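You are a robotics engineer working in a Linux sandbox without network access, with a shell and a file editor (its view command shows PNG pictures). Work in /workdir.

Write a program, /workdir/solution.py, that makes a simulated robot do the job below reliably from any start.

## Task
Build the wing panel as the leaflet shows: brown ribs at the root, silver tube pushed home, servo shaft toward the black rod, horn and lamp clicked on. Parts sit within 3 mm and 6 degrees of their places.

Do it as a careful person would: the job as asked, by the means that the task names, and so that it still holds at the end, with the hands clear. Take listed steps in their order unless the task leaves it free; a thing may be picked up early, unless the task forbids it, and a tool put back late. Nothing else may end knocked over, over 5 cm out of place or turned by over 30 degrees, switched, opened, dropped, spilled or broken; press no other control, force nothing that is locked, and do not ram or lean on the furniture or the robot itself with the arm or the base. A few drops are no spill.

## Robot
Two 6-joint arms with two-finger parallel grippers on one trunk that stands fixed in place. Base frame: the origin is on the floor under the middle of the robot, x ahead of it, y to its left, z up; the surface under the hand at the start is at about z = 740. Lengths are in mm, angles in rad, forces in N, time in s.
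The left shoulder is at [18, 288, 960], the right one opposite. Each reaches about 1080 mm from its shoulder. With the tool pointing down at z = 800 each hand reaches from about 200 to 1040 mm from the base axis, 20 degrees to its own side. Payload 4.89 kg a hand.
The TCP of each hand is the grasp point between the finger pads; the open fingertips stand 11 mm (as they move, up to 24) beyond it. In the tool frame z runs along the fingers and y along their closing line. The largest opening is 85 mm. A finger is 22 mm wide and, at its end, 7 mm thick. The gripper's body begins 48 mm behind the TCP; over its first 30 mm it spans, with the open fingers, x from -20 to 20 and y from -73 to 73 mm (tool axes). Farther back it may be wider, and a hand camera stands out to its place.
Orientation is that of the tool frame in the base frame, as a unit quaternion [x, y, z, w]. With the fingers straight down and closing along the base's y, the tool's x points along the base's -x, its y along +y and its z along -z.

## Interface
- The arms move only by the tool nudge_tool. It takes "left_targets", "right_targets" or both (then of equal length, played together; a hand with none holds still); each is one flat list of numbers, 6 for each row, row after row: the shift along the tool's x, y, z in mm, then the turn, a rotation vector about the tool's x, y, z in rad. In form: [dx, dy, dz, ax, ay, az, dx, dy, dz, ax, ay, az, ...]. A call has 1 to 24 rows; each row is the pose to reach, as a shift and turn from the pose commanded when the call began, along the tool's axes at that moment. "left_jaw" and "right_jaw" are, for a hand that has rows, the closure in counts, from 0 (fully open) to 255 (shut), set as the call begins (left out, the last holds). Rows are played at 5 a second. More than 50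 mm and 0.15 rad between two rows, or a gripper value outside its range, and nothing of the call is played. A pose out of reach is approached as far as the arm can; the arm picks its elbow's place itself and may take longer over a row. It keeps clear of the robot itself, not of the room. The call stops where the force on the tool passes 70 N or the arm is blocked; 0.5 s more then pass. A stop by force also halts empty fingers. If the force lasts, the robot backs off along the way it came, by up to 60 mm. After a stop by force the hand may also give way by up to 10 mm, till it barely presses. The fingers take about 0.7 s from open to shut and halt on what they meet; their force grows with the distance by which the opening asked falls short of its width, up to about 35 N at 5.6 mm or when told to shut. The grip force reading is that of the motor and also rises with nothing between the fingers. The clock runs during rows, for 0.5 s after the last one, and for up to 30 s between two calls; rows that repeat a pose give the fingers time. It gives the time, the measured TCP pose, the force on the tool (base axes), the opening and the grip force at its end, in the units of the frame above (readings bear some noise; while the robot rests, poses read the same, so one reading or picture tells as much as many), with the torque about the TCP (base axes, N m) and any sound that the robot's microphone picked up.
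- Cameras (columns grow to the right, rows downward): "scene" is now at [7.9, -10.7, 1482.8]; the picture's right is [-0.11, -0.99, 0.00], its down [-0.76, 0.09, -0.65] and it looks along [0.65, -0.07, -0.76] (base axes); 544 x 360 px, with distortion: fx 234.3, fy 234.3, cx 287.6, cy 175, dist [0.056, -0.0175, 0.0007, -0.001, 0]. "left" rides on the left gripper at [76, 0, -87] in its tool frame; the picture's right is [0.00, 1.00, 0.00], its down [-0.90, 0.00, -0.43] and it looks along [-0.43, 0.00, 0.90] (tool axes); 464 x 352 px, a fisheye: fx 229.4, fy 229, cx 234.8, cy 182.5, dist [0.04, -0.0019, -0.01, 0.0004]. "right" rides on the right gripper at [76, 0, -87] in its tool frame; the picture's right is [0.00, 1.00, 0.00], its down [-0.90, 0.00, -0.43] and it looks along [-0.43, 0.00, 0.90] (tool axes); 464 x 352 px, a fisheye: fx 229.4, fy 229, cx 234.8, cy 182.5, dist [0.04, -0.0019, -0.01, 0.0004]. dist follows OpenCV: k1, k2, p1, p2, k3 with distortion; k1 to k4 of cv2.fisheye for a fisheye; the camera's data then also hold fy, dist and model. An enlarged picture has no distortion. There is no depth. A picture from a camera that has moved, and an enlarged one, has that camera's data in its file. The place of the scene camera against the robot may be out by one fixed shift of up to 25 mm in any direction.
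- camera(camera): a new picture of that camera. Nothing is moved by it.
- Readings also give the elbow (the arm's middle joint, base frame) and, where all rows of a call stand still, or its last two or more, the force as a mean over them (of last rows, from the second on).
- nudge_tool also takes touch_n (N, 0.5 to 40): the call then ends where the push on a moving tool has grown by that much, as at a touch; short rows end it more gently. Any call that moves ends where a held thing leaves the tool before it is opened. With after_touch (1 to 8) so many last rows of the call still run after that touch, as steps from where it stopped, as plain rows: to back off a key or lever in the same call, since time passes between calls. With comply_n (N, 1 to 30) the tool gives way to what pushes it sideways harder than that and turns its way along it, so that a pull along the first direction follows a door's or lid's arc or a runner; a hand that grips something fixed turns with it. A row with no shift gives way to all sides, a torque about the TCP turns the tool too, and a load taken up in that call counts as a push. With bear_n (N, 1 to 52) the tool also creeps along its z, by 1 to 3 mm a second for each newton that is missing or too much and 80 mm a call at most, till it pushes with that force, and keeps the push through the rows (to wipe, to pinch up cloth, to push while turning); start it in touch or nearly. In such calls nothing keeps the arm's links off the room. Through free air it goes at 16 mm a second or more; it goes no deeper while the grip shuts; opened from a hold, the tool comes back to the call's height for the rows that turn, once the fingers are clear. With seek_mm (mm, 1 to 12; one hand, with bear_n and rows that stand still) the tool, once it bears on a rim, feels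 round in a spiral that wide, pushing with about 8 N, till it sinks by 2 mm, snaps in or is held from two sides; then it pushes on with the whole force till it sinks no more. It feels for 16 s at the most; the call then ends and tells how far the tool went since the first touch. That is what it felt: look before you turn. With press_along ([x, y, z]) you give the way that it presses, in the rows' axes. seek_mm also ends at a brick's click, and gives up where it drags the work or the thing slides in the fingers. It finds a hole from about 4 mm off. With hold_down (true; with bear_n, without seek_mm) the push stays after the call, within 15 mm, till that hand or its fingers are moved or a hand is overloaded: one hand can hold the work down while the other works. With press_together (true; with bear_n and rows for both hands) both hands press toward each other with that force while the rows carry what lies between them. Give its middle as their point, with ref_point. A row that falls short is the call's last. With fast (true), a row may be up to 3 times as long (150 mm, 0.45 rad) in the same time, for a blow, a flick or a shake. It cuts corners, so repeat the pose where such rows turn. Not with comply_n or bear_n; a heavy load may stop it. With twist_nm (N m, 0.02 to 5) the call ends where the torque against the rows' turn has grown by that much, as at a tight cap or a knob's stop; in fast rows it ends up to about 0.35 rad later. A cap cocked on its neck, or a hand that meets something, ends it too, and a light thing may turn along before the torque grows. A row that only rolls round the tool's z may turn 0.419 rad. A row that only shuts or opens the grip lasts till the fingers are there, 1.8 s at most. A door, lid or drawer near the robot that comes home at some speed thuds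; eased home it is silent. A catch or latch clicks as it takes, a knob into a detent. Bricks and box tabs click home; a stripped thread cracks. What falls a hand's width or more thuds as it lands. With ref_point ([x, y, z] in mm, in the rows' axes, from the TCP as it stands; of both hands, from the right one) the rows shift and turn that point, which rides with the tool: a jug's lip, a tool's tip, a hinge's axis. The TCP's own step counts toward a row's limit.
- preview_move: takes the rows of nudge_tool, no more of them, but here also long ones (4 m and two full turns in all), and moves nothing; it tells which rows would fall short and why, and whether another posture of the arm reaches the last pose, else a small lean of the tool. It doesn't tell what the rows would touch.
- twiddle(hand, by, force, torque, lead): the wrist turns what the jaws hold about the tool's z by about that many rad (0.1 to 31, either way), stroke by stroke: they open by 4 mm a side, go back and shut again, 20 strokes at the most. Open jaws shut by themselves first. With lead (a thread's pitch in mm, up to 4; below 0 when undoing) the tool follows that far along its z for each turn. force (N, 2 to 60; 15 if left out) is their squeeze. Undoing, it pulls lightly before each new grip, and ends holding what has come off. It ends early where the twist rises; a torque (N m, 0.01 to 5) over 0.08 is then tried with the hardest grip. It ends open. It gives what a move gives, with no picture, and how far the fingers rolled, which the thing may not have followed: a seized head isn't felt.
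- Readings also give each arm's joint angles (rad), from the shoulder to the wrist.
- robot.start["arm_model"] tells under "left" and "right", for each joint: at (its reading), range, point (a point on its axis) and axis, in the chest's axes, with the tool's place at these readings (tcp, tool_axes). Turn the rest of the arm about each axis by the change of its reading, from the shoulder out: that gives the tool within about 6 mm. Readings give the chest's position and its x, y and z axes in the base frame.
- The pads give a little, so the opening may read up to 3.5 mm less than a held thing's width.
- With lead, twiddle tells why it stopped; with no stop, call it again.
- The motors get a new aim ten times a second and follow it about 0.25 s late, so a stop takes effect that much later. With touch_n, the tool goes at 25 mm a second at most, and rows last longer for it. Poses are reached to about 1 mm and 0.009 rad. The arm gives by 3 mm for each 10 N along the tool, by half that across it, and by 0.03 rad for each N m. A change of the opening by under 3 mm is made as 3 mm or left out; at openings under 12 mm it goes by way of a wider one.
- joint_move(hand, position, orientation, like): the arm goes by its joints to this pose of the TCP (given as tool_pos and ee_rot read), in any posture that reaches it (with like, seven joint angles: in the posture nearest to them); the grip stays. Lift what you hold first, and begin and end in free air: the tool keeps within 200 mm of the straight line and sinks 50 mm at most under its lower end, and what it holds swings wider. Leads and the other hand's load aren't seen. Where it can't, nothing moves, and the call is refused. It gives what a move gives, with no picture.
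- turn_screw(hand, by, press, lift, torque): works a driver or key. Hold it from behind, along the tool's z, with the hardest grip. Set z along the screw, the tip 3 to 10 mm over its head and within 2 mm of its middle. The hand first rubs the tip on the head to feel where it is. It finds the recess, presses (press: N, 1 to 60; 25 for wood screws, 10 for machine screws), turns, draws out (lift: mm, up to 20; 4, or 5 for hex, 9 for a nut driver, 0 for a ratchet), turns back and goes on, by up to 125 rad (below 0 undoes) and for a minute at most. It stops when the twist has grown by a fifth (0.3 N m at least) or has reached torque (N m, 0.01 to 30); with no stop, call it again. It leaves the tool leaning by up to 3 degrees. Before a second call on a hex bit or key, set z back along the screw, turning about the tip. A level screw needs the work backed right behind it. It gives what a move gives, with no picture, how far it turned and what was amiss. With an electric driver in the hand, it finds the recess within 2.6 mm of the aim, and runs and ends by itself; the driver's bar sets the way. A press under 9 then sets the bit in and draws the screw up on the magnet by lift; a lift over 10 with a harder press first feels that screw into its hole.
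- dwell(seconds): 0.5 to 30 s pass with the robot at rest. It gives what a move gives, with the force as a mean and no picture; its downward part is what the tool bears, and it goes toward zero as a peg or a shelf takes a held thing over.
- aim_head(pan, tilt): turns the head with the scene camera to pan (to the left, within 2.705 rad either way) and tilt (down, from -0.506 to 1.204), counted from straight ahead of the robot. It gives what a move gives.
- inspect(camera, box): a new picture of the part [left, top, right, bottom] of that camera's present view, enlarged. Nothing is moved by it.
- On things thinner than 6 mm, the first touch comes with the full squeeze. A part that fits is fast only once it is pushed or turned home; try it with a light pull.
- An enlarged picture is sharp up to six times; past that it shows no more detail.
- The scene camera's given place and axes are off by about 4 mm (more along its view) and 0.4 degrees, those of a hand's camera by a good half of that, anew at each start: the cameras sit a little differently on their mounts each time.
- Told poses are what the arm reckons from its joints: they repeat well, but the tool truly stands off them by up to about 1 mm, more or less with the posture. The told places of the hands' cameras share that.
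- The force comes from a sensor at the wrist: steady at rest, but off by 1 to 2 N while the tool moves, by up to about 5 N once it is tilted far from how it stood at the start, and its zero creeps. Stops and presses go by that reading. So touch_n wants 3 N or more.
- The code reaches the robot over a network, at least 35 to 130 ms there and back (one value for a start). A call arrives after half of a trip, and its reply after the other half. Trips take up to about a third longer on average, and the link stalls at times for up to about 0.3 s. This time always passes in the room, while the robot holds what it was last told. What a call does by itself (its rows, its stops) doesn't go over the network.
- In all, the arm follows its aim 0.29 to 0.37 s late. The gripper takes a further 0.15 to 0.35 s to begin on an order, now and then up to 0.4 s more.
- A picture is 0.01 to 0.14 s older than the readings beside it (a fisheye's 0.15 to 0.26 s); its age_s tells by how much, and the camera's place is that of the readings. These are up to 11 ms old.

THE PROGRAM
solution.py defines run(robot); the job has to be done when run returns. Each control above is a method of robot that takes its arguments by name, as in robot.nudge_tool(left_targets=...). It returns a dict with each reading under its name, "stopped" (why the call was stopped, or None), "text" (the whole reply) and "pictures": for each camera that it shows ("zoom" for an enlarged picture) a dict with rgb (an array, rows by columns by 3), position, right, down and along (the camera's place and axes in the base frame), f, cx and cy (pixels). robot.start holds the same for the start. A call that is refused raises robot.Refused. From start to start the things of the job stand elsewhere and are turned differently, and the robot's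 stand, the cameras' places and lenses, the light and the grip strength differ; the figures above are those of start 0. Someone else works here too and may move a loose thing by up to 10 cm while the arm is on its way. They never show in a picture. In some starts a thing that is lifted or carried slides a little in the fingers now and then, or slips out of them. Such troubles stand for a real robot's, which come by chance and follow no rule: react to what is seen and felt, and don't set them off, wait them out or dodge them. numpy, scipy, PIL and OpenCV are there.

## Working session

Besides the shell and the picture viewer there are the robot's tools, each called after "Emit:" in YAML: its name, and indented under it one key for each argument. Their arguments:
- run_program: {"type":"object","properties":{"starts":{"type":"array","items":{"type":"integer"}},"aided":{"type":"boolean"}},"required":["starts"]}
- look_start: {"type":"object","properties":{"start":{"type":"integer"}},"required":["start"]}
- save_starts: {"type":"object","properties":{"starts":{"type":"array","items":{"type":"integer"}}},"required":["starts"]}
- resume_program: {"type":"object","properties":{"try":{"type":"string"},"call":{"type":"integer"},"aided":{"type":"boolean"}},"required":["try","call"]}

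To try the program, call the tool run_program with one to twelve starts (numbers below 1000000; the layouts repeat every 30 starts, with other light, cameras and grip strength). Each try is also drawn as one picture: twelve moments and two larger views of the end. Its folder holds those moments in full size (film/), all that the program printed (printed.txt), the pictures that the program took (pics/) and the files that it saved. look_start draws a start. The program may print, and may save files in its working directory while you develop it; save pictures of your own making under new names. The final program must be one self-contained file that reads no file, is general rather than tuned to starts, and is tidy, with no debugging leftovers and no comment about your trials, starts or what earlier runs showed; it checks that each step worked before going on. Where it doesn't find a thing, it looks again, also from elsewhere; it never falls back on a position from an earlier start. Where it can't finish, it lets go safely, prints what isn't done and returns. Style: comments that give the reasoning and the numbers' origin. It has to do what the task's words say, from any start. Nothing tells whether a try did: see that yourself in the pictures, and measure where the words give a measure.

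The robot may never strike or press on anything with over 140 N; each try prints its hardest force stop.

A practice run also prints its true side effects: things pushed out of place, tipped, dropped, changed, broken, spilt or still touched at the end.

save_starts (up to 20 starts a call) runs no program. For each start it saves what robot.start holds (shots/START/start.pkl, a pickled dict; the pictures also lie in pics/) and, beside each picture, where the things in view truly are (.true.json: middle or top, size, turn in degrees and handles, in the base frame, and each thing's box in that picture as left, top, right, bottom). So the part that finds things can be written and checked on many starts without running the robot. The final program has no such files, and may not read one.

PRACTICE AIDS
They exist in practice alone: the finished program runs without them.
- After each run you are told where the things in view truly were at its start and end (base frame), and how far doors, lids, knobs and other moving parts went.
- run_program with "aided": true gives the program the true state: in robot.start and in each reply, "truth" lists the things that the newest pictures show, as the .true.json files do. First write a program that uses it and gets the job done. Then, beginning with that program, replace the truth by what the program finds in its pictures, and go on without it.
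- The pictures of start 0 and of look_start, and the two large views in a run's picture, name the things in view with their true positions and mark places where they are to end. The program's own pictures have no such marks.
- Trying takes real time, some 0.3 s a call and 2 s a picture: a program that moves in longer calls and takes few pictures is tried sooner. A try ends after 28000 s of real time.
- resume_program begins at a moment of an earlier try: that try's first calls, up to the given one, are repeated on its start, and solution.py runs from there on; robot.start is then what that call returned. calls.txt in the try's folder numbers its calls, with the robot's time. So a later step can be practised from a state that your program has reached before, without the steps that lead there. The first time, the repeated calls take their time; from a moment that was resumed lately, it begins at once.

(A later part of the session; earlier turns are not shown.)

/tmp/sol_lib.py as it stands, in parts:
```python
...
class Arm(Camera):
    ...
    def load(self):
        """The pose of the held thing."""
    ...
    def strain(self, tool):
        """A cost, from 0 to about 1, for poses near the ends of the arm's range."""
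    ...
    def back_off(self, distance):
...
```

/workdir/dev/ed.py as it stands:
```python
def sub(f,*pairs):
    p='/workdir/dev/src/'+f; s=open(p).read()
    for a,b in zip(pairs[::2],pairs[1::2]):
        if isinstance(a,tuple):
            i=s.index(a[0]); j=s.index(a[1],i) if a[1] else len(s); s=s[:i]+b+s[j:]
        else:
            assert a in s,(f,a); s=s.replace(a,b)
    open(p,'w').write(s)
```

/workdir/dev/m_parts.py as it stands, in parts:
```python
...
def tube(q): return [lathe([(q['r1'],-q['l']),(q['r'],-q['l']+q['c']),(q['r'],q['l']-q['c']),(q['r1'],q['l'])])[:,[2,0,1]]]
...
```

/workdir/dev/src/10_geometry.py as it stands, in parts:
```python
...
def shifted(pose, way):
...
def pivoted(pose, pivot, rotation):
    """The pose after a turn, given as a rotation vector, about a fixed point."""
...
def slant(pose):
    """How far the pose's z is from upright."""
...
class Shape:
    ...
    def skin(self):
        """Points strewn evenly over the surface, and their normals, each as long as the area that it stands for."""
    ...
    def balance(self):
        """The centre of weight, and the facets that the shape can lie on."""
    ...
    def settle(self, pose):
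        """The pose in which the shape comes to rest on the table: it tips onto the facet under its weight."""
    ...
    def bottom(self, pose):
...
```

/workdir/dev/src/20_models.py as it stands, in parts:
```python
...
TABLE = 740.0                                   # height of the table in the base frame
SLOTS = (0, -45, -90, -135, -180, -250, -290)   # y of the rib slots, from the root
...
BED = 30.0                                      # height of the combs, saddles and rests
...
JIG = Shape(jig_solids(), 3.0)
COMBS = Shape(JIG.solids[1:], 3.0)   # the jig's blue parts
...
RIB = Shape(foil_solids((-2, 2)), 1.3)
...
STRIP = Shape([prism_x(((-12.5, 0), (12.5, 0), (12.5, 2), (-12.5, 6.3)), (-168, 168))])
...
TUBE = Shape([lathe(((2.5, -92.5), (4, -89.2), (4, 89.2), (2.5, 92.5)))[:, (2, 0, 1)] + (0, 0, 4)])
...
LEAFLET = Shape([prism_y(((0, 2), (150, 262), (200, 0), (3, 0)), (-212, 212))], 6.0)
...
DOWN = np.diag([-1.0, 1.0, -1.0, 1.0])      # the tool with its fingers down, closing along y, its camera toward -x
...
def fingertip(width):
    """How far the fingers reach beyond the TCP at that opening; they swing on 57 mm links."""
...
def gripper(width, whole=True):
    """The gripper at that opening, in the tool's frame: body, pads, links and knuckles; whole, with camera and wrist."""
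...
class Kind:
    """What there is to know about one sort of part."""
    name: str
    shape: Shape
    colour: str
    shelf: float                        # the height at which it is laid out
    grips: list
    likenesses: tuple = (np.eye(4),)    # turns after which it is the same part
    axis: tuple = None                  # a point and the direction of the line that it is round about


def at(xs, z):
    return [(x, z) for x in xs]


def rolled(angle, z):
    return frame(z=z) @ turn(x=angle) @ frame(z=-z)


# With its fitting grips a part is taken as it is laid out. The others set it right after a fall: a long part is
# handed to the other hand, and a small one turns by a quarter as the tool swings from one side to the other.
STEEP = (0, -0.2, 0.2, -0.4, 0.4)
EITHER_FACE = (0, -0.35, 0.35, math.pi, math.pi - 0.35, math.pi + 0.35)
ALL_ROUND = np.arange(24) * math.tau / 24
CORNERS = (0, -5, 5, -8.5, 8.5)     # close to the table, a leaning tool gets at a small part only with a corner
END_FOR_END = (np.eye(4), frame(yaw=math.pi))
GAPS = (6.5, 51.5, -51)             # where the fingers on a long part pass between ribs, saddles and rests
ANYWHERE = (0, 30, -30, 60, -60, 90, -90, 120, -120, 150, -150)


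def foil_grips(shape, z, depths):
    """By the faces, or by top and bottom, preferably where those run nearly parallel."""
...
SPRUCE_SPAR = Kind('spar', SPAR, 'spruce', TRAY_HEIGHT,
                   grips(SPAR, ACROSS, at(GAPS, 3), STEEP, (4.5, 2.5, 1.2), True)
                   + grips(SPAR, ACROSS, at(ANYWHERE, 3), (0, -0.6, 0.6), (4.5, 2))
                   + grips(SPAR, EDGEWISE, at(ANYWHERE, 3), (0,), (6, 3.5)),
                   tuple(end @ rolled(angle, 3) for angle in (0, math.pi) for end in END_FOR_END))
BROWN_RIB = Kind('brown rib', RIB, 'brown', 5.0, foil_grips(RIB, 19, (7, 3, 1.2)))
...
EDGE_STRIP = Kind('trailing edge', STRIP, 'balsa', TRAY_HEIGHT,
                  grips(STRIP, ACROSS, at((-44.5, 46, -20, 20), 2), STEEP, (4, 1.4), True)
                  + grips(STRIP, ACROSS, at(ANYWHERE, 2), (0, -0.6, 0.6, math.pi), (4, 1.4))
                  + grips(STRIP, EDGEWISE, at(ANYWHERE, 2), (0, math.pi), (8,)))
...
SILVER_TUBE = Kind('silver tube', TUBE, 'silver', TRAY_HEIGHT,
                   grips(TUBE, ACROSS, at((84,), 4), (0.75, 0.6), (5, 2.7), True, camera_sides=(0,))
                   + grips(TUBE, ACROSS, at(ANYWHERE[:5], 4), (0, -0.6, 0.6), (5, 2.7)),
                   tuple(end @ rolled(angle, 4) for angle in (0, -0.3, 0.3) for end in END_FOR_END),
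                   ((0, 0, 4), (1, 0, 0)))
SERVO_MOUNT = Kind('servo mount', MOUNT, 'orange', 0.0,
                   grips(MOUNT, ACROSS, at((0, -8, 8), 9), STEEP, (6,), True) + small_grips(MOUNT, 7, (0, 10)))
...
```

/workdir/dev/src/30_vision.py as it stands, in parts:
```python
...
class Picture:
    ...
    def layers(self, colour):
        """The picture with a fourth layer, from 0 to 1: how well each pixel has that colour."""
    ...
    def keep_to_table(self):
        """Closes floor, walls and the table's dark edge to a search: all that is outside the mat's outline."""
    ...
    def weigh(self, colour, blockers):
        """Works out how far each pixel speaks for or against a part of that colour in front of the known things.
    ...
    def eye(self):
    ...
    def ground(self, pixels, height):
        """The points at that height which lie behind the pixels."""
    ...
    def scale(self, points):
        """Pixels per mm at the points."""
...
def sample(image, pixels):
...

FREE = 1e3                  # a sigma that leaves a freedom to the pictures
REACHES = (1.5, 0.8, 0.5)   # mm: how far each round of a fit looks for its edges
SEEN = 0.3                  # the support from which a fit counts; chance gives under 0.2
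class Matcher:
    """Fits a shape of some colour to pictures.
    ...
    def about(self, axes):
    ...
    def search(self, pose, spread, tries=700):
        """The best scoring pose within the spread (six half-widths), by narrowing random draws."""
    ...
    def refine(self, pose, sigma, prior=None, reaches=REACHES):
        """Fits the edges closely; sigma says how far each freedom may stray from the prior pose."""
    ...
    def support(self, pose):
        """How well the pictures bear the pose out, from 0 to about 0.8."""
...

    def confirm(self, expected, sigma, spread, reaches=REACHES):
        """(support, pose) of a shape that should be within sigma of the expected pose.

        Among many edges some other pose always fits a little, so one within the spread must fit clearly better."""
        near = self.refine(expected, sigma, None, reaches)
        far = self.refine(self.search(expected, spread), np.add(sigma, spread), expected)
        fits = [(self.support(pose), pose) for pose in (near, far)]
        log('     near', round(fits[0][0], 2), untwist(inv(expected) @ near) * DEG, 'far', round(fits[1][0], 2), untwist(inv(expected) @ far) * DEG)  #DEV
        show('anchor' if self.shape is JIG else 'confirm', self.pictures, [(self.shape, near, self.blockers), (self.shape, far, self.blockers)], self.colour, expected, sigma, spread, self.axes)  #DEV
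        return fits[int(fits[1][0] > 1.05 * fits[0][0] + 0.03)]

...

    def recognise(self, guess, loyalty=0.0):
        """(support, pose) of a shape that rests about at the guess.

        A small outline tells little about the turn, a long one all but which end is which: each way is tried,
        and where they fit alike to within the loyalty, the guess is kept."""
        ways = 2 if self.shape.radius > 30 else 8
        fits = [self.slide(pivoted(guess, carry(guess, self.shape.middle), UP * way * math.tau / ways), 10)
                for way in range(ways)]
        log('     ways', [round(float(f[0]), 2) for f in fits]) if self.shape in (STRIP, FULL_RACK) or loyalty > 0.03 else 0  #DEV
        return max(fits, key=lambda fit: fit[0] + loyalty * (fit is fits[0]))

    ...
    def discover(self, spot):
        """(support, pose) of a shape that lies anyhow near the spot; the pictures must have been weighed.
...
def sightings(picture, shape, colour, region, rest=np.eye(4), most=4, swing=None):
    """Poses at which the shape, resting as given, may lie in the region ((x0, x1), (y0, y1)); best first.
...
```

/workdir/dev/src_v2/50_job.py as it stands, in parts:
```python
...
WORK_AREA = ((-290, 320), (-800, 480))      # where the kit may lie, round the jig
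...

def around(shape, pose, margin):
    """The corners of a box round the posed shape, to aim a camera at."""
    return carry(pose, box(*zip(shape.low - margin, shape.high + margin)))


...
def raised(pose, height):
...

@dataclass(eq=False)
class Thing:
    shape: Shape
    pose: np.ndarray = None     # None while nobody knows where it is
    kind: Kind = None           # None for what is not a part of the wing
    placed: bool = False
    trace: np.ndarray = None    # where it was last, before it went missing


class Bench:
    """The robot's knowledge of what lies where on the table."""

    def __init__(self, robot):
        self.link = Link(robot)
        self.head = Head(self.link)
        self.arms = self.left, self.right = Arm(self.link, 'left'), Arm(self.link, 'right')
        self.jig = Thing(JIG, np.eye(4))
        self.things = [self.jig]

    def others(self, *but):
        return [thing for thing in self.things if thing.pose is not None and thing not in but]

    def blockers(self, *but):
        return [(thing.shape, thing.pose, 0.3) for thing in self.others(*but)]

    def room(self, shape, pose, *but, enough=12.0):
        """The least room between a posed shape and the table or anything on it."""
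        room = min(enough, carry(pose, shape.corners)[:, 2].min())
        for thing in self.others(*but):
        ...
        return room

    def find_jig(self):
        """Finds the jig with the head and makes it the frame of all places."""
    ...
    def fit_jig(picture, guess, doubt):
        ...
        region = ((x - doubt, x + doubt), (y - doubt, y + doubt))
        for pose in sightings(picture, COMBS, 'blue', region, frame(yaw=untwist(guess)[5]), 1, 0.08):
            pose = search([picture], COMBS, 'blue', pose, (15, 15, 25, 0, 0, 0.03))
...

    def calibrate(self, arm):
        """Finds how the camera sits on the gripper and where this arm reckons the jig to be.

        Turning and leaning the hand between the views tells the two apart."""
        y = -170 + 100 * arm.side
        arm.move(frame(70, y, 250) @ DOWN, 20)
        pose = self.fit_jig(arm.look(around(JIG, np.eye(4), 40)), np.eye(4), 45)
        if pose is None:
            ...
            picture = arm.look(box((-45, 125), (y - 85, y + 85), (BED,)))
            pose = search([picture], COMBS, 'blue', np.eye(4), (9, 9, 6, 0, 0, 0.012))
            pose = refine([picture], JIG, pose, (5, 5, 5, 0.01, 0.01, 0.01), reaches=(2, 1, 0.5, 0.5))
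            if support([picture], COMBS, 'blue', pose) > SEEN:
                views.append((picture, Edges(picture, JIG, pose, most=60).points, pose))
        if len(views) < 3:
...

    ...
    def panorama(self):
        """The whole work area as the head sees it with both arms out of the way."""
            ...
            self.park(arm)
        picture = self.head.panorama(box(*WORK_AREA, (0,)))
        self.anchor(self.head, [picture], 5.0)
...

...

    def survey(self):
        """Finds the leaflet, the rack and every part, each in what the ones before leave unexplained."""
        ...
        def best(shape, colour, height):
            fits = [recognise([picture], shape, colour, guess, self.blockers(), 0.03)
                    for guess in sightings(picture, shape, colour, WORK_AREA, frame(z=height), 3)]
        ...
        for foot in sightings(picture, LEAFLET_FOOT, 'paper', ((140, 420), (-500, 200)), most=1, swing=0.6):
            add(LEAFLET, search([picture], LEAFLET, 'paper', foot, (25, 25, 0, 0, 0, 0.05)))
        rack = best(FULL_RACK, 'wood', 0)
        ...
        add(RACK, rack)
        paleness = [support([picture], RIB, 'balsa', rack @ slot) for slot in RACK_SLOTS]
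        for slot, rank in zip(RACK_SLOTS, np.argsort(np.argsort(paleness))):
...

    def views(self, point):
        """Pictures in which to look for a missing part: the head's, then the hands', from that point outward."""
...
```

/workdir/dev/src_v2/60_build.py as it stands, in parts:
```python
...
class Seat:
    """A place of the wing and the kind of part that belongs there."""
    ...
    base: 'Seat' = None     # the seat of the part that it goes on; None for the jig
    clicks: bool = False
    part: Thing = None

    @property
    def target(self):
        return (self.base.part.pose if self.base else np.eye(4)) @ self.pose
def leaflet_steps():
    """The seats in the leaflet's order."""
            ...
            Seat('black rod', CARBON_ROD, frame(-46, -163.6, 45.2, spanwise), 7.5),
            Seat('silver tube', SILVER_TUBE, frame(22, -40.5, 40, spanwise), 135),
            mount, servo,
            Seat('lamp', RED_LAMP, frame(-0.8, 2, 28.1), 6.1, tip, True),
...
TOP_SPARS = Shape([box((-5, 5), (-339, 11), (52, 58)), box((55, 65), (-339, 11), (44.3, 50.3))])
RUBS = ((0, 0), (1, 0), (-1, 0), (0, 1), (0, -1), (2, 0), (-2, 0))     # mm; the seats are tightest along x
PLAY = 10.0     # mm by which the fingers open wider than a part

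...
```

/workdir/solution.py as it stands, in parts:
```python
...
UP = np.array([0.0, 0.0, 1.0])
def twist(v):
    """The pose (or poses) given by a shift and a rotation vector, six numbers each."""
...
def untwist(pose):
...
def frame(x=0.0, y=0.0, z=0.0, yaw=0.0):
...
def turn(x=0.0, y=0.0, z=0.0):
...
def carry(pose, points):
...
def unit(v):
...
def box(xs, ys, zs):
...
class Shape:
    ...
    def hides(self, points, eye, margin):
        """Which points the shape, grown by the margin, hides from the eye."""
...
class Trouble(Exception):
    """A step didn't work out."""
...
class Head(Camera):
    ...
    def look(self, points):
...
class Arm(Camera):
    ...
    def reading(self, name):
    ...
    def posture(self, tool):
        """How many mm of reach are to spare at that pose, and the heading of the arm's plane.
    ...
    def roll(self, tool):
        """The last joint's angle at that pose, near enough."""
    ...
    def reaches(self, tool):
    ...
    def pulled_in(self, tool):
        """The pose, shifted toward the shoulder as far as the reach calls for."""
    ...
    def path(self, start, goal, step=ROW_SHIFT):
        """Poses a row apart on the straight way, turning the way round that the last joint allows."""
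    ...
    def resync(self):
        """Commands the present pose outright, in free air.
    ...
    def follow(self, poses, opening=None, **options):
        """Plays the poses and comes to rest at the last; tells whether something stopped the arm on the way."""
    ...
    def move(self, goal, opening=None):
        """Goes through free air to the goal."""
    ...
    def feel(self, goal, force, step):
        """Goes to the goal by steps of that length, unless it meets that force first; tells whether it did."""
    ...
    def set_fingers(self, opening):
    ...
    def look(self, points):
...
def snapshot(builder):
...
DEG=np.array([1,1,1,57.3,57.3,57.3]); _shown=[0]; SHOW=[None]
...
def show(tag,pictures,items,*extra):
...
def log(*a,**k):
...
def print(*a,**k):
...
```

```bash
cd /workdir; cat > /tmp/e.py <<'E'
import sys; sys.path.insert(0,'/workdir/dev')
from ed import sub
sub('30_vision.py',"def confirm(self, expected, sigma, spread, reaches=REACHES):","def confirm(self, expected, sigma, spread):",
"near = self.refine(expected, sigma, None, reaches)","near = self.refine(expected, sigma)")
sub('20_models.py',"at((84,), 4), (0.75, 0.6), (5, 2.7)","at((82, 85), 4), (0.8,), (5, 2.7)",
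"""round about

""","""round about

    @property
    def fitting_grips(self):
        return [grip for grip in self.grips if grip.fitting]

    @cached_property
    def rests(self):
        \"\"\"The part on the table, upright and on either side.\"\"\"
        sides = [self.shape.settle(turn(x=angle)) for angle in (math.pi / 2, -math.pi / 2)]
        return [np.eye(4), *(shifted(side, carry(side, self.shape.middle) * (-1, -1, 0)) for side in sides)]

    def plain(self, pose):
        \"\"\"Of the poses that look the same, the most upright; a round part is turned till its y is level.\"\"\"
        if self.axis:
            point, direction = carry(pose, self.axis[0]), pose[:3, :3] @ self.axis[1]
            level = np.cross(UP, direction)
            if norm(level) > 0.1:
                pose = pivoted(pose, point, direction * math.atan2(np.cross(pose[:3, 1], level) @ direction,
                                                                   pose[:3, 1] @ level))
        return min((pose @ likeness for likeness in self.likenesses), key=lambda pose: round(slant(pose), 3))

""")
sub('50_job.py',
('FREE = 1e3 ','def around'),'\n\n',
('def recognise(','@dataclass(eq=False)'),'',
"""    trace: np.ndarray = None    # where it was last, before it went missing
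""","""    trace: np.ndarray = None    # where it was last, before it went missing
    snags: int = 0              # how often there was no way to take it

    def lose(self, trace):
        self.pose, self.trace = None, trace
""",
"""        self.things = [self.jig]
""","""        self.things = [self.jig]
        self.overview = None    # the latest panorama

    def partner(self, arm):
        return self.left if arm is self.right else self.right
""",
"""    def room(self, shape""","""    def matcher(self, part, pictures):
        return Matcher(pictures, part.shape, part.kind.colour, self.blockers(part))

    def room(self, shape""",
"room = min(enough, carry(pose, shape.corners)[:, 2].min())","room = min(enough, shape.bottom(pose))",
("        for pose in sightings(picture, COMBS","    def calibrate"),'''        combs, whole = Matcher([picture], COMBS, 'blue'), Matcher([picture], JIG, 'blue')
        for pose in sightings(picture, COMBS, 'blue', region, frame(yaw=untwist(guess)[5]), 1, 0.08):
            pose = combs.search(pose, (15, 15, 25, 0, 0, 0.03))
            pose = whole.refine(pose, (FREE, FREE, FREE, 0.002, 0.002, FREE), reaches=(4, 2, 1, 1))
            if combs.support(pose) > SEEN:
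                return pose
        return None

''',
("            pose = search([picture], COMBS, 'blue', np.eye(4)","                views.append"),'''            combs, whole = Matcher([picture], COMBS, 'blue'), Matcher([picture], JIG, 'blue')
            pose = combs.search(np.eye(4), (9, 9, 6, 0, 0, 0.012))
            pose = whole.refine(pose, (5, 5, 5, 0.01, 0.01, 0.01), reaches=(2, 1, 0.5, 0.5))
            if combs.support(pose) > SEEN:
''',
"        y = -170 + 100 * arm.side\n","        y = -170 + 100 * arm.side\n        self.park(self.partner(arm))\n",
("        picture = self.head.panorama(","    def survey"),'''        self.overview = self.head.panorama(box(*WORK_AREA, (0,)))
        self.anchor(self.head, [self.overview])
        self.overview.keep_to_table()
        return self.overview

    def anchor(self, camera, pictures):
        """Takes the error of the camera's told pose out, by what the first picture shows of the jig."""
        middle = pictures[0].ground(np.array(pictures[0].rgb.shape[1::-1]) / 2, BED)[0].clip(JIG.low, JIG.high)
        matcher = Matcher(pictures[:1], JIG, 'blue', self.blockers(self.jig), frame(*middle))
        seen, pose = matcher.confirm(np.eye(4), (1, 1, 1, 1e-5, 1e-5, 0.004), (5, 5, 3, 0, 0, 0))
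        if seen < 0.15:
            return
        camera.jig = camera.jig @ pose
        for picture in pictures:
            picture.pose = inv(pose) @ picture.pose
            picture.blockers = [(shape, inv(pose) @ where, margin) for shape, where, margin in picture.blockers]
        if camera in self.arms and camera.held:
            camera.held.pose = camera.load

''',
"recognise([picture], shape, colour, guess, self.blockers(), 0.03)","Matcher([picture], shape, colour, self.blockers()).recognise(guess, 0.03)",
"search([picture], LEAFLET, 'paper', foot, (25","Matcher([picture], LEAFLET, 'paper').search(foot, (25",
"support([picture], RIB, 'balsa', rack @ slot)","Matcher([picture], RIB, 'balsa').support(rack @ slot)",
("    def views(self, point):",None),'''    def spots(self, part):
        """Where to look for a missing part: at patches of its colour in the overview that nothing explains, the
        nearer to its trace and to its size the sooner; then at the trace; then all over the table."""
        trace = np.zeros(3) if part.trace is None else carry(part.trace, part.shape.middle) * (1, 1, 0)
        patches = cv2.morphologyEx((self.overview.evidence > 0.4).astype(np.uint8), cv2.MORPH_OPEN, np.ones((3, 3)))
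        count, groups = cv2.connectedComponents(cv2.dilate(patches, np.ones((15, 15))))
        outline = norm(part.shape.skin[1], axis=1).sum() / 4
        found = []
        for group in range(1, count):
            pixels = np.argwhere((groups == group) & (patches > 0))[:, ::-1]
            spot = self.overview.ground(pixels.mean(0), 15)[0]
            share = len(pixels) / self.overview.scale(spot) ** 2 / outline
            if share > 0.08:
                found.append((abs(math.log(share)) + norm(spot - trace) / 150, spot))
        log('   spots', [(round(c, 1), s[:2].round()) for c, s in sorted(found, key=lambda patch: patch[0])[:6]])  #DEV
        sweep = product(*(np.linspace(low + 90, high - 90, round((high - low) / 200)) for low, high in WORK_AREA), (0,))
        return [*(spot for _, spot in sorted(found, key=lambda patch: patch[0])[:3]), trace,
                *sorted(map(np.array, sweep), key=lambda spot: norm(spot - trace))]

    def guesses(self, part):
        """Poses at which a missing part may be, from the head's overview and two hand views of each spot."""
        colour, size = part.kind.colour, min(part.shape.radius, 110)
        self.panorama().weigh(colour, self.blockers(part))
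        for spot in self.spots(part):
            arm = self.left if spot[1] > -300 else self.right
            pictures = [self.overview]
            for y in (-65, 65):
                # From here the spot lies midway between the fingers and the edge of the picture.
                tool = arm.pulled_in(frame(spot[0] + 35, spot[1] + y, 95 + 0.8 * size) @ DOWN)
                while self.room(gripper(85), tool, part) < 12:
                    tool = arm.pulled_in(raised(tool, 15))
                self.travel(arm, tool, 85)
                pictures.append(arm.look(spot * (1, 1, 0) + box(*[(-size - 45, size + 45)] * 2, (0, 40))))
                if y < 0:
                    self.anchor(arm, pictures[-1:])
                pictures[-1].weigh(colour, self.blockers(part))
            seen, pose = self.matcher(part, pictures).discover(spot)
            log('   discover', spot.round(), round(seen, 2), None if pose is None else (carry(pose, part.shape.middle), pose[:3, 0], pose[:3, 2]), 'call', self.link.robot.n)  #DEV
            show('discover', pictures, [(part.shape, np.eye(4) if pose is None else pose, self.blockers(part))], colour, spot, self.left.jig)  #DEV
            if seen > 0.25:
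                yield part.kind.plain(pose)

    def park(self, arm):
        goal = inv(arm.jig) @ arm.parking
        if norm((arm.tool - goal)[:3, 3]) > 30:
            arm.move(arm.pulled_in(raised(arm.tool, max(0, 130 - arm.tool[2, 3]))))
            arm.move(goal)

    def travel(self, arm, goal, opening=None, room=10.0):
        """Takes the hand, and what it holds, up, across and down to the goal, as low as keeps that room."""
        if not self.partner(arm).held:
            self.park(self.partner(arm))
        loads = [(gripper(round(max(arm.width, opening or 0))), np.eye(4))]
        loads += [(arm.held.shape, inv(arm.grip.tool))] if arm.held else []
        start = arm.tool

        def clear(legs):
            poses = [pose for a, b in zip(legs, legs[1:]) for pose in [a] + arm.path(a, b, 20)]
            return all(arm.posture(pose).spare > 0 and self.room(shape, pose @ offset, arm.held, enough=room) >= room
                       for pose in poses for shape, offset in loads)

        for height, detour in product(range(80, 280, 15), (False, True)):
            ends = [arm.pulled_in(raised(pose, max(0, height - pose[2, 3]))) for pose in (start, goal)]
            # The detour keeps to the front of the table, where a long part can turn clear of the leaflet.
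            legs = [ends[0], *(frame(min(0, -50 - pose[0, 3])) @ pose for pose in ends if detour), ends[1]]
            if clear(legs):
                break
        else:
            raise Trouble(f'there is no clear way for the {arm.name} arm')
        if norm(legs[0] - start) > 2:
            arm.move(legs[0])
        arm.resync()
        for before, pose in zip(legs, (*legs[1:], goal)):
            if norm(pose - before) > 0.01 or opening:
                arm.move(pose, opening)
''')
E
python /tmp/e.py
cat > dev/src/55_plan.py <<'E'


# ---------------------------------------------------------------------------------------------- planning

STEEPEST = 0.97     # the greatest lean of the tool; beyond it the gripper's body comes down to the table
PLAYS = (10, 6)     # mm by which the fingers open wider than a part: as a rule, and where it is cramped


@dataclass
class Hold:
    """An arm with its grip on a part."""
    arm: Arm
    grip: Grip
    pose: np.ndarray    # the part's, turned to the likeness that the grip refers to
    cost: float = 0.0
    play: float = PLAYS[0]

    @property
    def tool(self):
        return self.pose @ self.grip.tool

    @property
    def opening(self):
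        """Never under 12 mm, which the fingers reach only by way of a wider one."""
        return max(self.grip.width + self.play, 12.5)

    def backed(self, distance):
        return self.tool @ frame(z=-distance)


class Planner(Bench):
    """Works out how a part gets from where it lies to its target: at once, by way of the other hand, or by way of
    a better rest on the table."""

    def holds(self, part, pose, choices, arms):
        """The ways in which one of the arms can come in and hold the part at that pose, the best first."""
        queue = []
        for likeness, grip in product(part.kind.likenesses, choices):
            tool = pose @ likeness @ grip.tool
            lean = slant(tool @ DOWN)
            if lean < STEEPEST and gripper(round(grip.width)).bottom(tool) > 0.4:
                for rank, arm in enumerate(arms):
                    if arm.reaches(tool) and arm.reaches(raised(tool, 45)):
                        cost = grip.cost + 4 * lean + arm.strain(tool) + 0.5 * rank + 2 * self.failures(tool)
                        queue.append((cost, len(queue), False, Hold(arm, grip, pose @ likeness, cost)))
        # The room round the fingers is slow to work out, so it is done only as a hold comes to the top.
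        heapq.heapify(queue)
        while queue:
            cost, number, checked, hold = heapq.heappop(queue)
            if checked:
                yield hold
                continue
            for rank, hold.play in enumerate(PLAYS):
                room = self.finger_room(part, hold)
                if room > 0.4:
                    hold.cost = cost + 3 - room + 1.5 * rank
                    heapq.heappush(queue, (hold.cost, number, True, hold))
                    break

    def failures(self, tool):
        return sum(norm((tool - failed)[:3, 3]) < 4 for failed in self.failed_grips)

    def finger_room(self, part, hold):
        """The least room, up to 3 mm, round the gripper as it comes in and closes."""
        fingers = gripper(round(hold.opening))
        room = min(3.0, gripper(round(hold.grip.width)).bottom(hold.tool))
        for tool in map(hold.backed, (0, 12, 30, 55)):
            if room > 0:
                room = part.shape.gap(fingers, inv(hold.pose) @ tool, room)
            if room > 0:
                room = self.room(fingers, tool, part, enough=room)
        return room

    def standoff(self, hold, least):
        """The tool's pose on its way in, at that distance or as much more as keeps it clear of all."""
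        fingers = gripper(round(hold.opening))
        return next((tool for tool in map(hold.backed, range(least, 90, 5)) if self.room(fingers, tool) > 8),
                    hold.backed(max(least, 60)))

    def seating(self, part, take, target):
        """The hold with which the part, so taken, goes onto the target; or None."""
        return next(self.holds(part, target, [take.grip] * take.grip.fitting, [take.arm]), None)

    def handover(self, part, take, seatings):
        """The hold in mid-air with which the other hand takes the part over, for one of its seatings; or None."""
        giver, taker = take.arm, self.partner(take.arm)
        for seating, likeness in product(seatings[taker], part.kind.likenesses):
            grip = replace(seating.grip, tool=likeness @ seating.grip.tool)
            tools = take.grip.tool, grip.tool
            # The wrists, 242 mm behind the TCPs, are bulky and need to be well apart.
            apart = carry(tools[0], (0, 0, -242)) - carry(tools[1], (0, 0, -242))
            hands = gripper(round(take.opening)), gripper(round(grip.width + PLAYS[0]))
            if norm(apart) < 280 or any(
                    hands[0].gap(hands[1], frame(z=first) @ inv(tools[0]) @ tools[1] @ frame(z=-second), 5) < 5
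                    for first, second in ((0, 0), (0, 20), (0, 45), (20, 0), (45, 0))):
                continue
            # The tools meet in a V in front of the robot, each leaning to its own side.
            up = -unit(tools[0][:3, 2] + tools[1][:3, 2])
            leftward = unit(apart - up * (apart @ up)) * giver.side
            meeting = np.eye(4)
            meeting[:3, :3] = np.cross(leftward, up), leftward, up
            meeting = meeting @ frame(*-np.mean([carry(tool, (0, 0, 20)) for tool in tools], axis=0))
            for height, yaw in product((90, 130, 190), (0, -0.3, 0.3, -0.6, 0.6)):
                pose = inv(taker.jig) @ frame(470, 0, TABLE + height, yaw) @ meeting
                if (all(arm.reaches(pose @ tool) and slant(pose @ tool @ DOWN) < 1.7
                        and self.room(hand, pose @ tool, part, enough=25) >= 25
                        for arm, tool, hand in zip((giver, taker), tools, hands))
                        and self.room(part.shape, pose, part, enough=30) >= 30):
                    return Hold(taker, grip, pose, seating.cost + abs(yaw))
        return None

    def seatings(self, part, target):
        return {arm: list(islice(self.holds(part, target, part.kind.fitting_grips, [arm]), 40)) for arm in self.arms}

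    def free_places(self, part, rest, near):
        """Poses of the part, resting so, on bare mat; those near the point first."""
        footprint = carry(rest, part.shape.corners)
        footprint = box(*np.linspace(footprint.min(0) - 20, footprint.max(0) + 20, 7).T[:2], (0,))
        spots = sorted(box(*(range(low, high, 30) for low, high in WORK_AREA), (0,)), key=lambda spot: norm(spot - near))
        places = twist([(*spot, 0, 0, yaw) for spot in spots for yaw in ALL_ROUND[::3]])
        bare = sample(self.overview.layers('mat'), self.overview.pixels(footprint, places))[..., 3].min(1) > 0.3
        return (place @ rest for place in places[bare] if self.room(part.shape, raised(place @ rest, 15), part) >= 12)

    def stopover(self, part, take, target=None):
        """The hold with which the part, so taken, is laid on a free place; or None.

        With a target, the part must lie more upright there, or else be fit to go straight to the target."""
        here = carry(take.pose, part.shape.middle)
        near = (here if target is None else (here + target[:3, 3]) / 2) * (1, 1, 0)
        for rest, likeness in product(part.kind.rests, part.kind.likenesses):
            if target is not None and slant(rest) > max(slant(take.pose) - 0.5, 0.01):
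                continue
            # Where the fingers reach below the part, it is let fall the last few mm.
            tool = rest @ likeness @ take.grip.tool
            fall = max(0.0, 1.5 - gripper(round(take.grip.width)).bottom(tool))
            if slant(tool @ DOWN) > STEEPEST or fall > 11:
                continue
            for place in islice(self.free_places(part, rest, near), 60):
                hold = next(self.holds(part, raised(place, fall), [take.grip], [take.arm]), None)
                if hold and (target is None or slant(rest) > 0.01 or self.direct(part, place, target, self.arms)):
                    return replace(hold, cost=hold.cost + fall / 3)
        return None

    @staticmethod
    def best_take(takes, onward):
        """The take for which the worse of it and of the step that follows is best; or None."""
        best, least = None, FREE
        for take in takes:
            if take.cost >= least:
                break
            step = onward(take)
            if step and max(take.cost, step.cost) < least:
                best, least = take, max(take.cost, step.cost)
        return best

    def direct(self, part, pose, target, arms):
        return self.best_take(self.holds(part, pose, part.kind.fitting_grips, arms),
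                              lambda take: self.seating(part, take, target))

    def choose_take(self, part, target, arms):
        """The best way for one of the arms to take the part on its way to the target; or None."""
        take = self.direct(part, part.pose, target, arms)
        if take is None and part.shape.radius > 50:
            seatings = self.seatings(part, target)
            take = self.best_take(self.holds(part, part.pose, part.kind.grips, arms),
                                  lambda take: self.handover(part, take, seatings))
        return take or self.best_take(self.holds(part, part.pose, part.kind.grips, arms),
                                      lambda take: self.stopover(part, take, target))

    def drag_way(self, part):
        """For a part that the fingers can't get round: the arm, the pose of its shut fingers on top of the part,
        and the shortest way along the table to where they can; or None."""
        shape, start, fingers = part.shape, part.pose, gripper(0)
        heading = math.atan2(start[1, 0], start[0, 0])
        squeeze = min(0.0, self.room(shape, raised(start, 1), part)) - 0.7
        points = carry(start, np.vstack([shape.skin[0], shape.points]))
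        tools = []
        for share, yaw in product((0, -0.25, 0.25, -0.5, 0.5), ALL_ROUND[::6]):
            middle = carry(start, shape.balance[0] + (share * shape.high[0], 0, 0))
            top = points[norm((points - middle)[:, :2], axis=1) < 10, 2].max()
            tools.append(frame(*middle[:2], top + fingertip(0), heading + yaw) @ DOWN)
        for distance, angle in product((15, 30, 50, 80, 120), heading + ALL_ROUND[::2]):
            steps = np.outer(np.linspace(0, distance, 2 + distance // 8)[1:], (math.cos(angle), math.sin(angle), 0))
            if any(self.room(shape, shifted(start, step + UP), part) < squeeze for step in steps):
                continue
            goal = shape.settle(shifted(start, steps[-1]))
            goal = goal if self.room(shape, raised(goal, 1), part) > 0 else shifted(start, steps[-1])
            pushes = ((arm, tool, steps[-1]) for tool, arm in product(tools, self.arms)
                      if all(arm.reaches(shifted(tool, step)) and self.room(fingers, shifted(tool, step), part) > 1.5
                             for step in (0 * UP, 30 * UP, *steps)))
            push = next(pushes, None)
            if push and any(take.cost < 7 for take in islice(self.holds(part, goal, part.kind.grips, self.arms), 1)):
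                return push
        return None
E
cat > /tmp/e.py <<'E'
import sys; sys.path.insert(0,'/workdir/dev')
from ed import sub
sub('50_job.py',"        self.overview = None    # the latest panorama\n","        self.overview = None    # the latest panorama\n        self.failed_grips = []  # poses of the tool at which taking a part went wrong\n")
sub('60_build.py',
"""    clicks: bool = False
    part: Thing = None
""","""    clicks: bool = False
    way: tuple = (0, 0, 1)          # out of the seat
    legs: tuple = ((-3.5, 1.5),)    # of the way in: down to what distance from home, and by steps of what length
    part: Thing = None
""",
"""            Seat('silver tube', SILVER_TUBE, frame(22, -40.5, 40, spanwise), 135),
""","""            # The tube creeps into each of the three holes, as a rib is easily pushed over, and ends at the fourth rib.
            Seat('silver tube', SILVER_TUBE, frame(22, -40.5, 40, spanwise), 135, way=(0, 1, 0),
                 legs=((129, 0.8), (92, 4), (84, 0.8), (47, 4), (39, 0.8), (4, 4), (-0.5, 1))),
""",
("PLAY = 10.0 ",None),'''

class Builder(Planner):
    def __init__(self, robot):
        super().__init__(robot)
        self.seats = leaflet_steps()

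    def arms_for(self, part):
        """The left arm reaches the whole jig with ease, so it comes first unless the part lies to the right of it."""
        return self.arms if part.pose[1, 3] > -330 else self.arms[::-1]

    def sight(self, part, target, arms, loyalty):
        """Looks at the part from where a hand will take it; gives that hand, or None if the part isn't there."""
        shape, pictures = part.shape, []
        take = self.choose_take(part, target, arms)
        if take:
            arm, part.pose, opening, views = take.arm, take.pose, take.opening, [self.standoff(take, 60)]
        else:
            arm, opening = arms[0], 40
            views = [frame(*carry(part.pose, shape.middle)[:2], shape.top(part.pose) + 70) @ DOWN]
        if shape.radius > 100:
            # Only an end shows how a long part lies lengthwise.
            along = (inv(part.pose) @ views[0])[0, 3]
            views.insert(0, shifted(views[0], part.pose[:3, 0] * (math.copysign(shape.high[0] - 35, along) - along)))
        for view in views:
            self.travel(arm, arm.pulled_in(view), opening)
            pictures.append(arm.look(around(shape, part.pose, 20)))
        _, pose = self.matcher(part, pictures).recognise(part.pose, loyalty)
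        seen = min(self.matcher(part, [picture]).support(pose) for picture in pictures)
        log('   sight', untwist(inv(part.pose) @ pose) * DEG, round(seen, 2))  #DEV
        show('sight', pictures, [(shape, pose, self.blockers(part))], part.kind.colour, part.pose, loyalty)  #DEV
        if seen < SEEN:
            part.lose(part.pose)
            return None
        part.pose = pose
        return arm

    def find(self, part, target):
        """Goes from guess to guess until a hand sees the part; gives that hand."""
        # From above, a rib or the trailing edge hardly shows which way round it is; the head saw that from the side.
        if part.pose is not None:
            loyalty = 0.3 if part.shape in (RIB, STRIP) or slant(part.pose) > 0.1 else 0.04
            if arm := self.sight(part, target, self.arms_for(part), loyalty):
                return arm
        for part.pose in self.guesses(part):
            if arm := self.sight(part, target, self.arms_for(part), 0.3):
                return arm
        raise Trouble(f'the {part.kind.name} was not found')

    def grasp(self, part, hold):
        """Goes in from the standoff and closes the fingers on the part."""
        arm, tool = hold.arm, hold.tool
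        log('   grasp', arm.name, carry(hold.grip.tool, hold.grip.contact[:3, 3]), 'dir', hold.grip.tool[:3, 2], 'w', round(hold.grip.width, 1), 'lean', round(slant(tool @ DOWN), 2), 'roll', round(arm.posture(tool).roll, 2), 'cost', round(hold.cost, 1), 'call', self.link.robot.n)  #DEV
        arm.feel(tool, 5, 4)
        miss = untwist(inv(tool) @ arm.tool)
        if norm(miss[:3]) > 2.4:
            self.failed_grips.append(tool)
            raise Trouble(f'the fingers met something on their way to the {part.kind.name}')
        arm.set_fingers(0)
        log('   closed', arm.width, 'miss', miss * DEG, 'force', arm.reading('wrist_force'))  #DEV
        if not max(1.5, hold.grip.width - 4.5) < arm.width < hold.grip.width + 2:
            arm.set_fingers(hold.opening)
            self.failed_grips.append(tool)
            raise Trouble(f'the fingers did not close on the {part.kind.name}')
        # The fingers centre and align the part; only along their faces does it keep the offset that it had.
        arm.held, arm.grip = part, replace(hold.grip, tool=hold.grip.tool @ twist(miss * (1, 0, 1, 0, 1, 0)))
        part.pose = arm.load

    def release(self, hold):
        """Opens the fingers and backs them away."""
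        arm = hold.arm
        arm.held.pose, arm.held = arm.load, None
        arm.set_fingers(hold.opening)
        arm.back_off(50)

    def clear_out(self, arm):
        """Lifts the hand off the work; a tube that is part way in the wing is first drawn out along itself."""
        if arm.held and arm.held.kind is SILVER_TUBE and any(
                TUBE.gap(rib.shape, inv(arm.load) @ rib.pose, 1) < 0 or rib.shape.hides(
                    carry(inv(rib.pose) @ arm.load, [(-92, 0, 4)]), carry(inv(rib.pose) @ arm.load, (92, 0, 4)), -1)[0]
                for rib in self.others(arm.held) if rib.placed and rib.kind is BROWN_RIB):
            depth = SLOTS[0] + 20 - carry(arm.load, TUBE.corners)[:, 1].min()
            outward = arm.load[:3, 0] * np.sign(arm.load[1, 0])
            arm.feel(shifted(arm.tool, outward * depth), 8, 4)
        if arm.tool[2, 3] < 100:
            arm.move(arm.pulled_in(raised(arm.tool, 25)))

    def drag(self, part):
        """Draws the part to a freer place under a light push of the shut fingers."""
        push = self.drag_way(part)
        if push is None:
            part.snags += 1
            raise Trouble(f'the fingers cannot get at the {part.kind.name}')
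        arm, tool, way = push
        log('   drag', arm.name, tool[:3, 3], way, 'call', self.link.robot.n)  #DEV
        self.travel(arm, raised(tool, max(12, part.shape.top(part.pose) + 30 - tool[2, 3])), 0)
        arm.feel(raised(tool, -4), 3, 2)
        part.lose(shifted(part.pose, way))
        poses = arm.path(arm.tool, shifted(arm.tool, way), 6)
        arm.follow(poses[:1] + poses, bear_n=5, comply_n=12)
        log('   dragged', (arm.tool - tool)[:3, 3], arm.reading('wrist_force'), self.link.reply['stopped'])  #DEV

    def hand_over(self, giver, hold):
        """Takes the part to the meeting place, where the other hand looks at it and takes it over."""
        part, taker = giver.held, hold.arm
        self.travel(giver, hold.pose @ giver.grip.tool, room=15)
        part.pose = hold.pose
        try:
            self.travel(taker, hold.backed(130), hold.opening)
            taker.move(hold.backed(60))
            giver.move(hold.pose @ giver.grip.tool)
            pictures = [arm.look(around(part.shape, part.pose, 15)) for arm in (taker, giver)]
            pictures[0].blockers.append(giver.body)
            pictures[1].blockers.append(taker.body)
            matcher = self.matcher(part, pictures).about(giver.grip.tool @ giver.grip.contact)
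            seen, hold.pose = matcher.confirm(part.pose, (2, 2, 2, 0.03, 0.03, 0.02), (7, 4, 5, 0.1, 0.2, 0.05))
            log('   meeting', untwist(inv(part.pose) @ hold.pose) * DEG, round(seen, 2))  #DEV
            if seen < 0.2:
                raise Trouble(f'the {part.kind.name} is not seen in the fingers')
            taker.move(hold.backed(45))
            self.grasp(part, hold)
            self.release(Hold(giver, giver.grip, hold.pose))
        finally:
            idle = giver if taker.held else taker
            idle.back_off(90)
            self.park(idle)

    def lay_down(self, arm, target=None):
        """Lays the held part on a free place, if it can be in a way that helps toward the target."""
        part = arm.held
        take = Hold(arm, arm.grip, arm.load)
        hold = self.stopover(part, take, target) or self.stopover(part, take)
        if hold:
            log('   lay down', untwist(hold.pose) * DEG, 'call', self.link.robot.n)  #DEV
            self.travel(arm, raised(hold.tool, 25))
        # With no such place, it is set down where it is.
        arm.feel(hold.tool if hold else raised(arm.tool, -part.shape.bottom(arm.load)), 4, 2.5)
        self.release(hold or take)
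        part.lose(part.pose)

    def pictures_of(self, arm, part, near):
        """Pictures of a part at its seat, anchored to the jig by a wide one that takes in the near points."""
        pictures = [arm.look(near)]
        if part.shape.radius < 50:
            pictures.append(arm.look(around(part.shape, part.pose, 14)))
        elif part.kind is SILVER_TUBE and arm.held:
            pictures.append(arm.look(carry(arm.tool, box((-25, 45), (-30, 30), (0, 40)))))
        self.anchor(arm, pictures)
        if part.shape.radius > 50:
            pictures.append(self.head.look(around(part.shape, part.pose, 20)))
            pictures[-1].blockers.append(arm.body)
            self.anchor(self.head, pictures[-1:])
        return pictures

    def measure(self, arm, seat):
        """Sees how the held part sits in the fingers and where its seat is, both in the same pictures."""
        part, shape, colour = arm.held, arm.held.shape, arm.held.kind.colour
        part.pose = arm.load
        near = carry(arm.tool, box((-15, 110), (-60, 60), (20, 50)))
        if part.kind is SILVER_TUBE:
            near = box((-30, 80), (-10, 60), (BED, 55))
        pictures = self.pictures_of(arm, part, near)
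        if shape.radius < 50:
            pictures = pictures[1:]
        # A part can slide along the fingers' faces and pivot between them; the thin trailing edge can also roll.
        matcher = Matcher(pictures, shape, 'pale' if colour == 'white' else colour, self.blockers(part),
                          arm.grip.tool @ arm.grip.contact)
        spread = (7, 0, 5, 0.12 * (part.kind is EDGE_STRIP), min(0.25, 22 / shape.radius), 0)
        seen, pose = matcher.confirm(part.pose, (0.7, 0.4, 0.3, 0.005, 0.005, 0.01), spread)
        log('   held', untwist(inv(part.pose) @ pose) * DEG, round(seen, 2), 'jig', untwist(arm.jig)[:3], 'call', self.link.robot.n)  #DEV
        if seen < 0.2:
            raise Trouble(f'the {part.kind.name} is not seen in the fingers')
        part.pose, arm.grip = pose, replace(arm.grip, tool=inv(pose) @ arm.tool)
        if seat.base:
            base = seat.base.part
            before = base.pose  #DEV
            base.pose = self.matcher(base, pictures).refine(base.pose, (1, 1, 0.2, 0.01, 0.01, 0.03))
            log('   base', untwist(inv(before) @ base.pose) * DEG)  #DEV
            show('base', pictures, [(base.shape, base.pose, self.blockers(base))])  #DEV
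        elif seat.kind is SERVO_MOUNT:
            spars = [thing for thing in self.things if thing.kind is SPRUCE_SPAR]
            shift = Matcher(pictures, TOP_SPARS, 'spruce', self.blockers(*spars)).refine(
                np.eye(4), (1, 1e-3, 1e-3, 1e-5, 1e-5, 1e-5))
            log('   spars', untwist(shift))  #DEV
            seat.pose = frame(30 + shift[0, 3] - seat.pose[0, 3]) @ seat.pose

    def put(self, seat, hold):
        """Lowers the held part into its seat, or slides the tube in, and lets go."""
        arm, part, way = hold.arm, hold.arm.held, np.array(seat.way, float)
        likeness, is_tube = inv(seat.target) @ hold.pose, seat.kind is SILVER_TUBE
        sideways = np.array([[1.0, 0, 0], np.cross(way, (1, 0, 0))])

        def tool_at(distance, shift=(0, 0)):
            return shifted(seat.target @ likeness @ arm.grip.tool, way * distance + shift @ sideways)

        def short():
            return (arm.tool - tool_at(0))[:3, 3] @ way

        def line_up(hover):
            """Measures and corrects until that changes little; gives the shift that is still called for."""
            for gap in (hover, 7, 7, 7):
                before = tool_at(seat.entry + gap)
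                arm.move(before)
                self.measure(arm, seat)
                change = untwist(inv(before) @ tool_at(seat.entry + gap))
                if gap == 7 and norm(change[:3]) + part.shape.radius * norm(change[3:]) < 2.5:
                    break
            arm.move(tool_at(seat.entry + 3))
            # The arm turns by steps of 0.01 rad, which tells at the far end of the tube.
            tip = (-TUBE.high[0], 0, 4)
            return is_tube * sideways @ (carry(seat.target @ likeness, tip) - carry(arm.load, tip))

        def goes_home(aim, rubs):
            """Where it jams, the part is rubbed sideways under a light push; the tube is drawn back a little for it."""
            for rub in rubs:
                if any(rub) or is_tube:
                    arm.move(tool_at(short() + (1.5 if is_tube else -1), aim + rub))
                for distance, step in seat.legs:
                    if distance < short() and arm.feel(tool_at(distance, aim + rub), 4 if is_tube else 5, step):
                        break
                log('   feel', aim + rub, untwist(inv(seat.target @ likeness) @ arm.load) * DEG, arm.reading('wrist_force'))  #DEV
                if short() < (3.2 if seat.clicks else 1.8):
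                    return not seat.clicks or self.click(arm, tool_at(-12, rub))
            # That near home the part is in its guides; whether it sits right shows once the fingers are off it.
            return len(rubs) > 1 and short() < 4 and not seat.clicks

        # A long part that has pivoted in the fingers hangs much lower at one end.
        hover = 22 if part.shape.radius > 90 else 7
        self.travel(arm, tool_at(seat.entry + hover + 6), room=hover + 1)
        for rubs in (RUBS[:1], RUBS, RUBS):
            if goes_home(line_up(hover), rubs):
                self.release(hold)
                part.pose = seat.target
                return
            arm.move(shifted(arm.tool, way * (seat.entry + hover - short())))
        raise Trouble(f'the {seat.name} does not go home')

    def click(self, arm, beyond):
        """Presses toward a pose beyond the seat, harder each time, until the part is heard to snap on."""
        self.link.heard = ''
        for force in (12, 18, 24, 30):
            arm.feel(beyond, force, 1.5)
            log('   press', force, arm.tool[:3, 3] - beyond[:3, 3] - 12 * UP, arm.reading('wrist_force'), self.link.heard)  #DEV
            if 'snap' in self.link.heard or 'click' in self.link.heard:
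                return True
        return False

    def inspect(self, arm, part):
        """Sees how a part sits that has just been put in its seat."""
        pictures = self.pictures_of(arm, part, carry(arm.tool, box((-30, 110), (-60, 60), (70, 100))))
        tilt, target = min(0.15, 6 / part.shape.radius), part.pose
        seen, pose = self.matcher(part, pictures).confirm(target, (1, 1, 0.2, 0.005, 0.005, tilt / 8),
                                                          (6, 4, 6, 0.03, tilt, tilt))
        log('   placed', untwist(inv(target) @ pose) * DEG, round(seen, 2))  #DEV
        part.pose = pose
        if seen < SEEN:
            part.lose(target)

    @staticmethod
    def at_home(part, seat):
        """Whether no corner of the part is more than the task's 3 mm from its place."""
        return part.pose is not None and any(
            norm(carry(part.pose @ likeness, part.shape.corners) - carry(seat.target, part.shape.corners), axis=1).max() < 3
            for likeness in part.kind.likenesses)

    def fetch(self, part, seat):
        """Finds and takes the part; gives the arm that holds it, or None if it needed no taking or only a drag."""
        arm = self.find(part, seat.target)
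        if self.at_home(part, seat) and not seat.clicks:
            seat.part = part
            return None
        take = self.choose_take(part, seat.target, [arm])
        if take is None and self.choose_take(part, seat.target, [self.partner(arm)]):
            arm = self.sight(part, seat.target, [self.partner(arm)], 0.3)
            take = arm and self.choose_take(part, seat.target, [arm])
        if take:
            self.travel(arm, self.standoff(take, 15), take.opening, 5)
            self.grasp(part, take)
            self.clear_out(arm)
            return arm
        if arm:
            self.drag(part)
        return None

    def deliver(self, arm, seat):
        """Takes the held part to its seat, or else one step nearer to that."""
        part = arm.held
        take = Hold(arm, arm.grip, arm.load)
        hold = self.seating(part, take, seat.target)
        if hold is None and part.shape.radius > 50:
            if meeting := self.handover(part, take, self.seatings(part, seat.target)):
                self.hand_over(arm, meeting)
                arm = meeting.arm
                hold = self.seating(part, replace(meeting, grip=arm.grip), seat.target)
        if hold is None:
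            self.lay_down(arm, seat.target)
            return
        self.put(seat, hold)
        if not seat.clicks:
            self.inspect(arm, part)
        if self.at_home(part, seat):
            seat.part = part

    def free_hands(self):
        for arm in self.arms:
            self.clear_out(arm)
            if arm.held:
                self.lay_down(arm)

    def fit(self, seat):
        """Gets a part into the seat, with as many new beginnings as slips and moved parts call for."""
        loose = [thing for thing in self.things if thing.kind is seat.kind and not thing.placed]
        loose.sort(key=lambda thing: FREE if thing.pose is None else norm((thing.pose - seat.target)[:3, 3]))
        for attempt in range(10):
            try:
                if attempt:
                    self.free_hands()
                # A part that is hemmed in may come free as the others of its kind are used.
                if arm := self.fetch(min(loose, key=lambda thing: thing.snags), seat):
                    self.deliver(arm, seat)
            except Trouble as trouble:
                print(f'{seat.name}: {trouble}')
            if seat.part:
                seat.part.placed = True
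                return
        raise Trouble(f'the {seat.name} could not be fitted')

    def prepare(self):
        self.find_jig()
        self.survey()
        for thing in self.things:  #DEV
            log(thing.kind.name if thing.kind else '-', None if thing.pose is None else (untwist(thing.pose) * DEG)[[0, 1, 5]].round(), end='; ')  #DEV
        for arm in self.arms:
            self.calibrate(arm)

    def build(self):
        for seat in self.seats:
            if seat.part is None:
                log('==', seat.name, 'call', self.link.robot.n, 't', self.link.reply['clock']); snapshot(self)  #DEV
                self.fit(seat)

    def finish(self):
        """Leaves the hands empty and clear of the work, and tells what is not done."""
        try:
            self.free_hands()
            for arm in self.arms:
                self.park(arm)
        except Trouble as trouble:
            print(trouble)
        missing = [seat.name for seat in self.seats if seat.part is None]
        print(f'Not done: {", ".join(missing)}.' if missing else 'The wing panel is built.')


def run(robot):
    builder = Builder(robot)
    try:
        builder.prepare()
        builder.build()
    except Trouble as trouble:
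        print(trouble)
    finally:
        builder.finish()
''')
E
python /tmp/e.py; dev/build.sh; python -m pyflakes solution.py 2>&1 | head
```

```text
python3.13: No module named pyflakes
```

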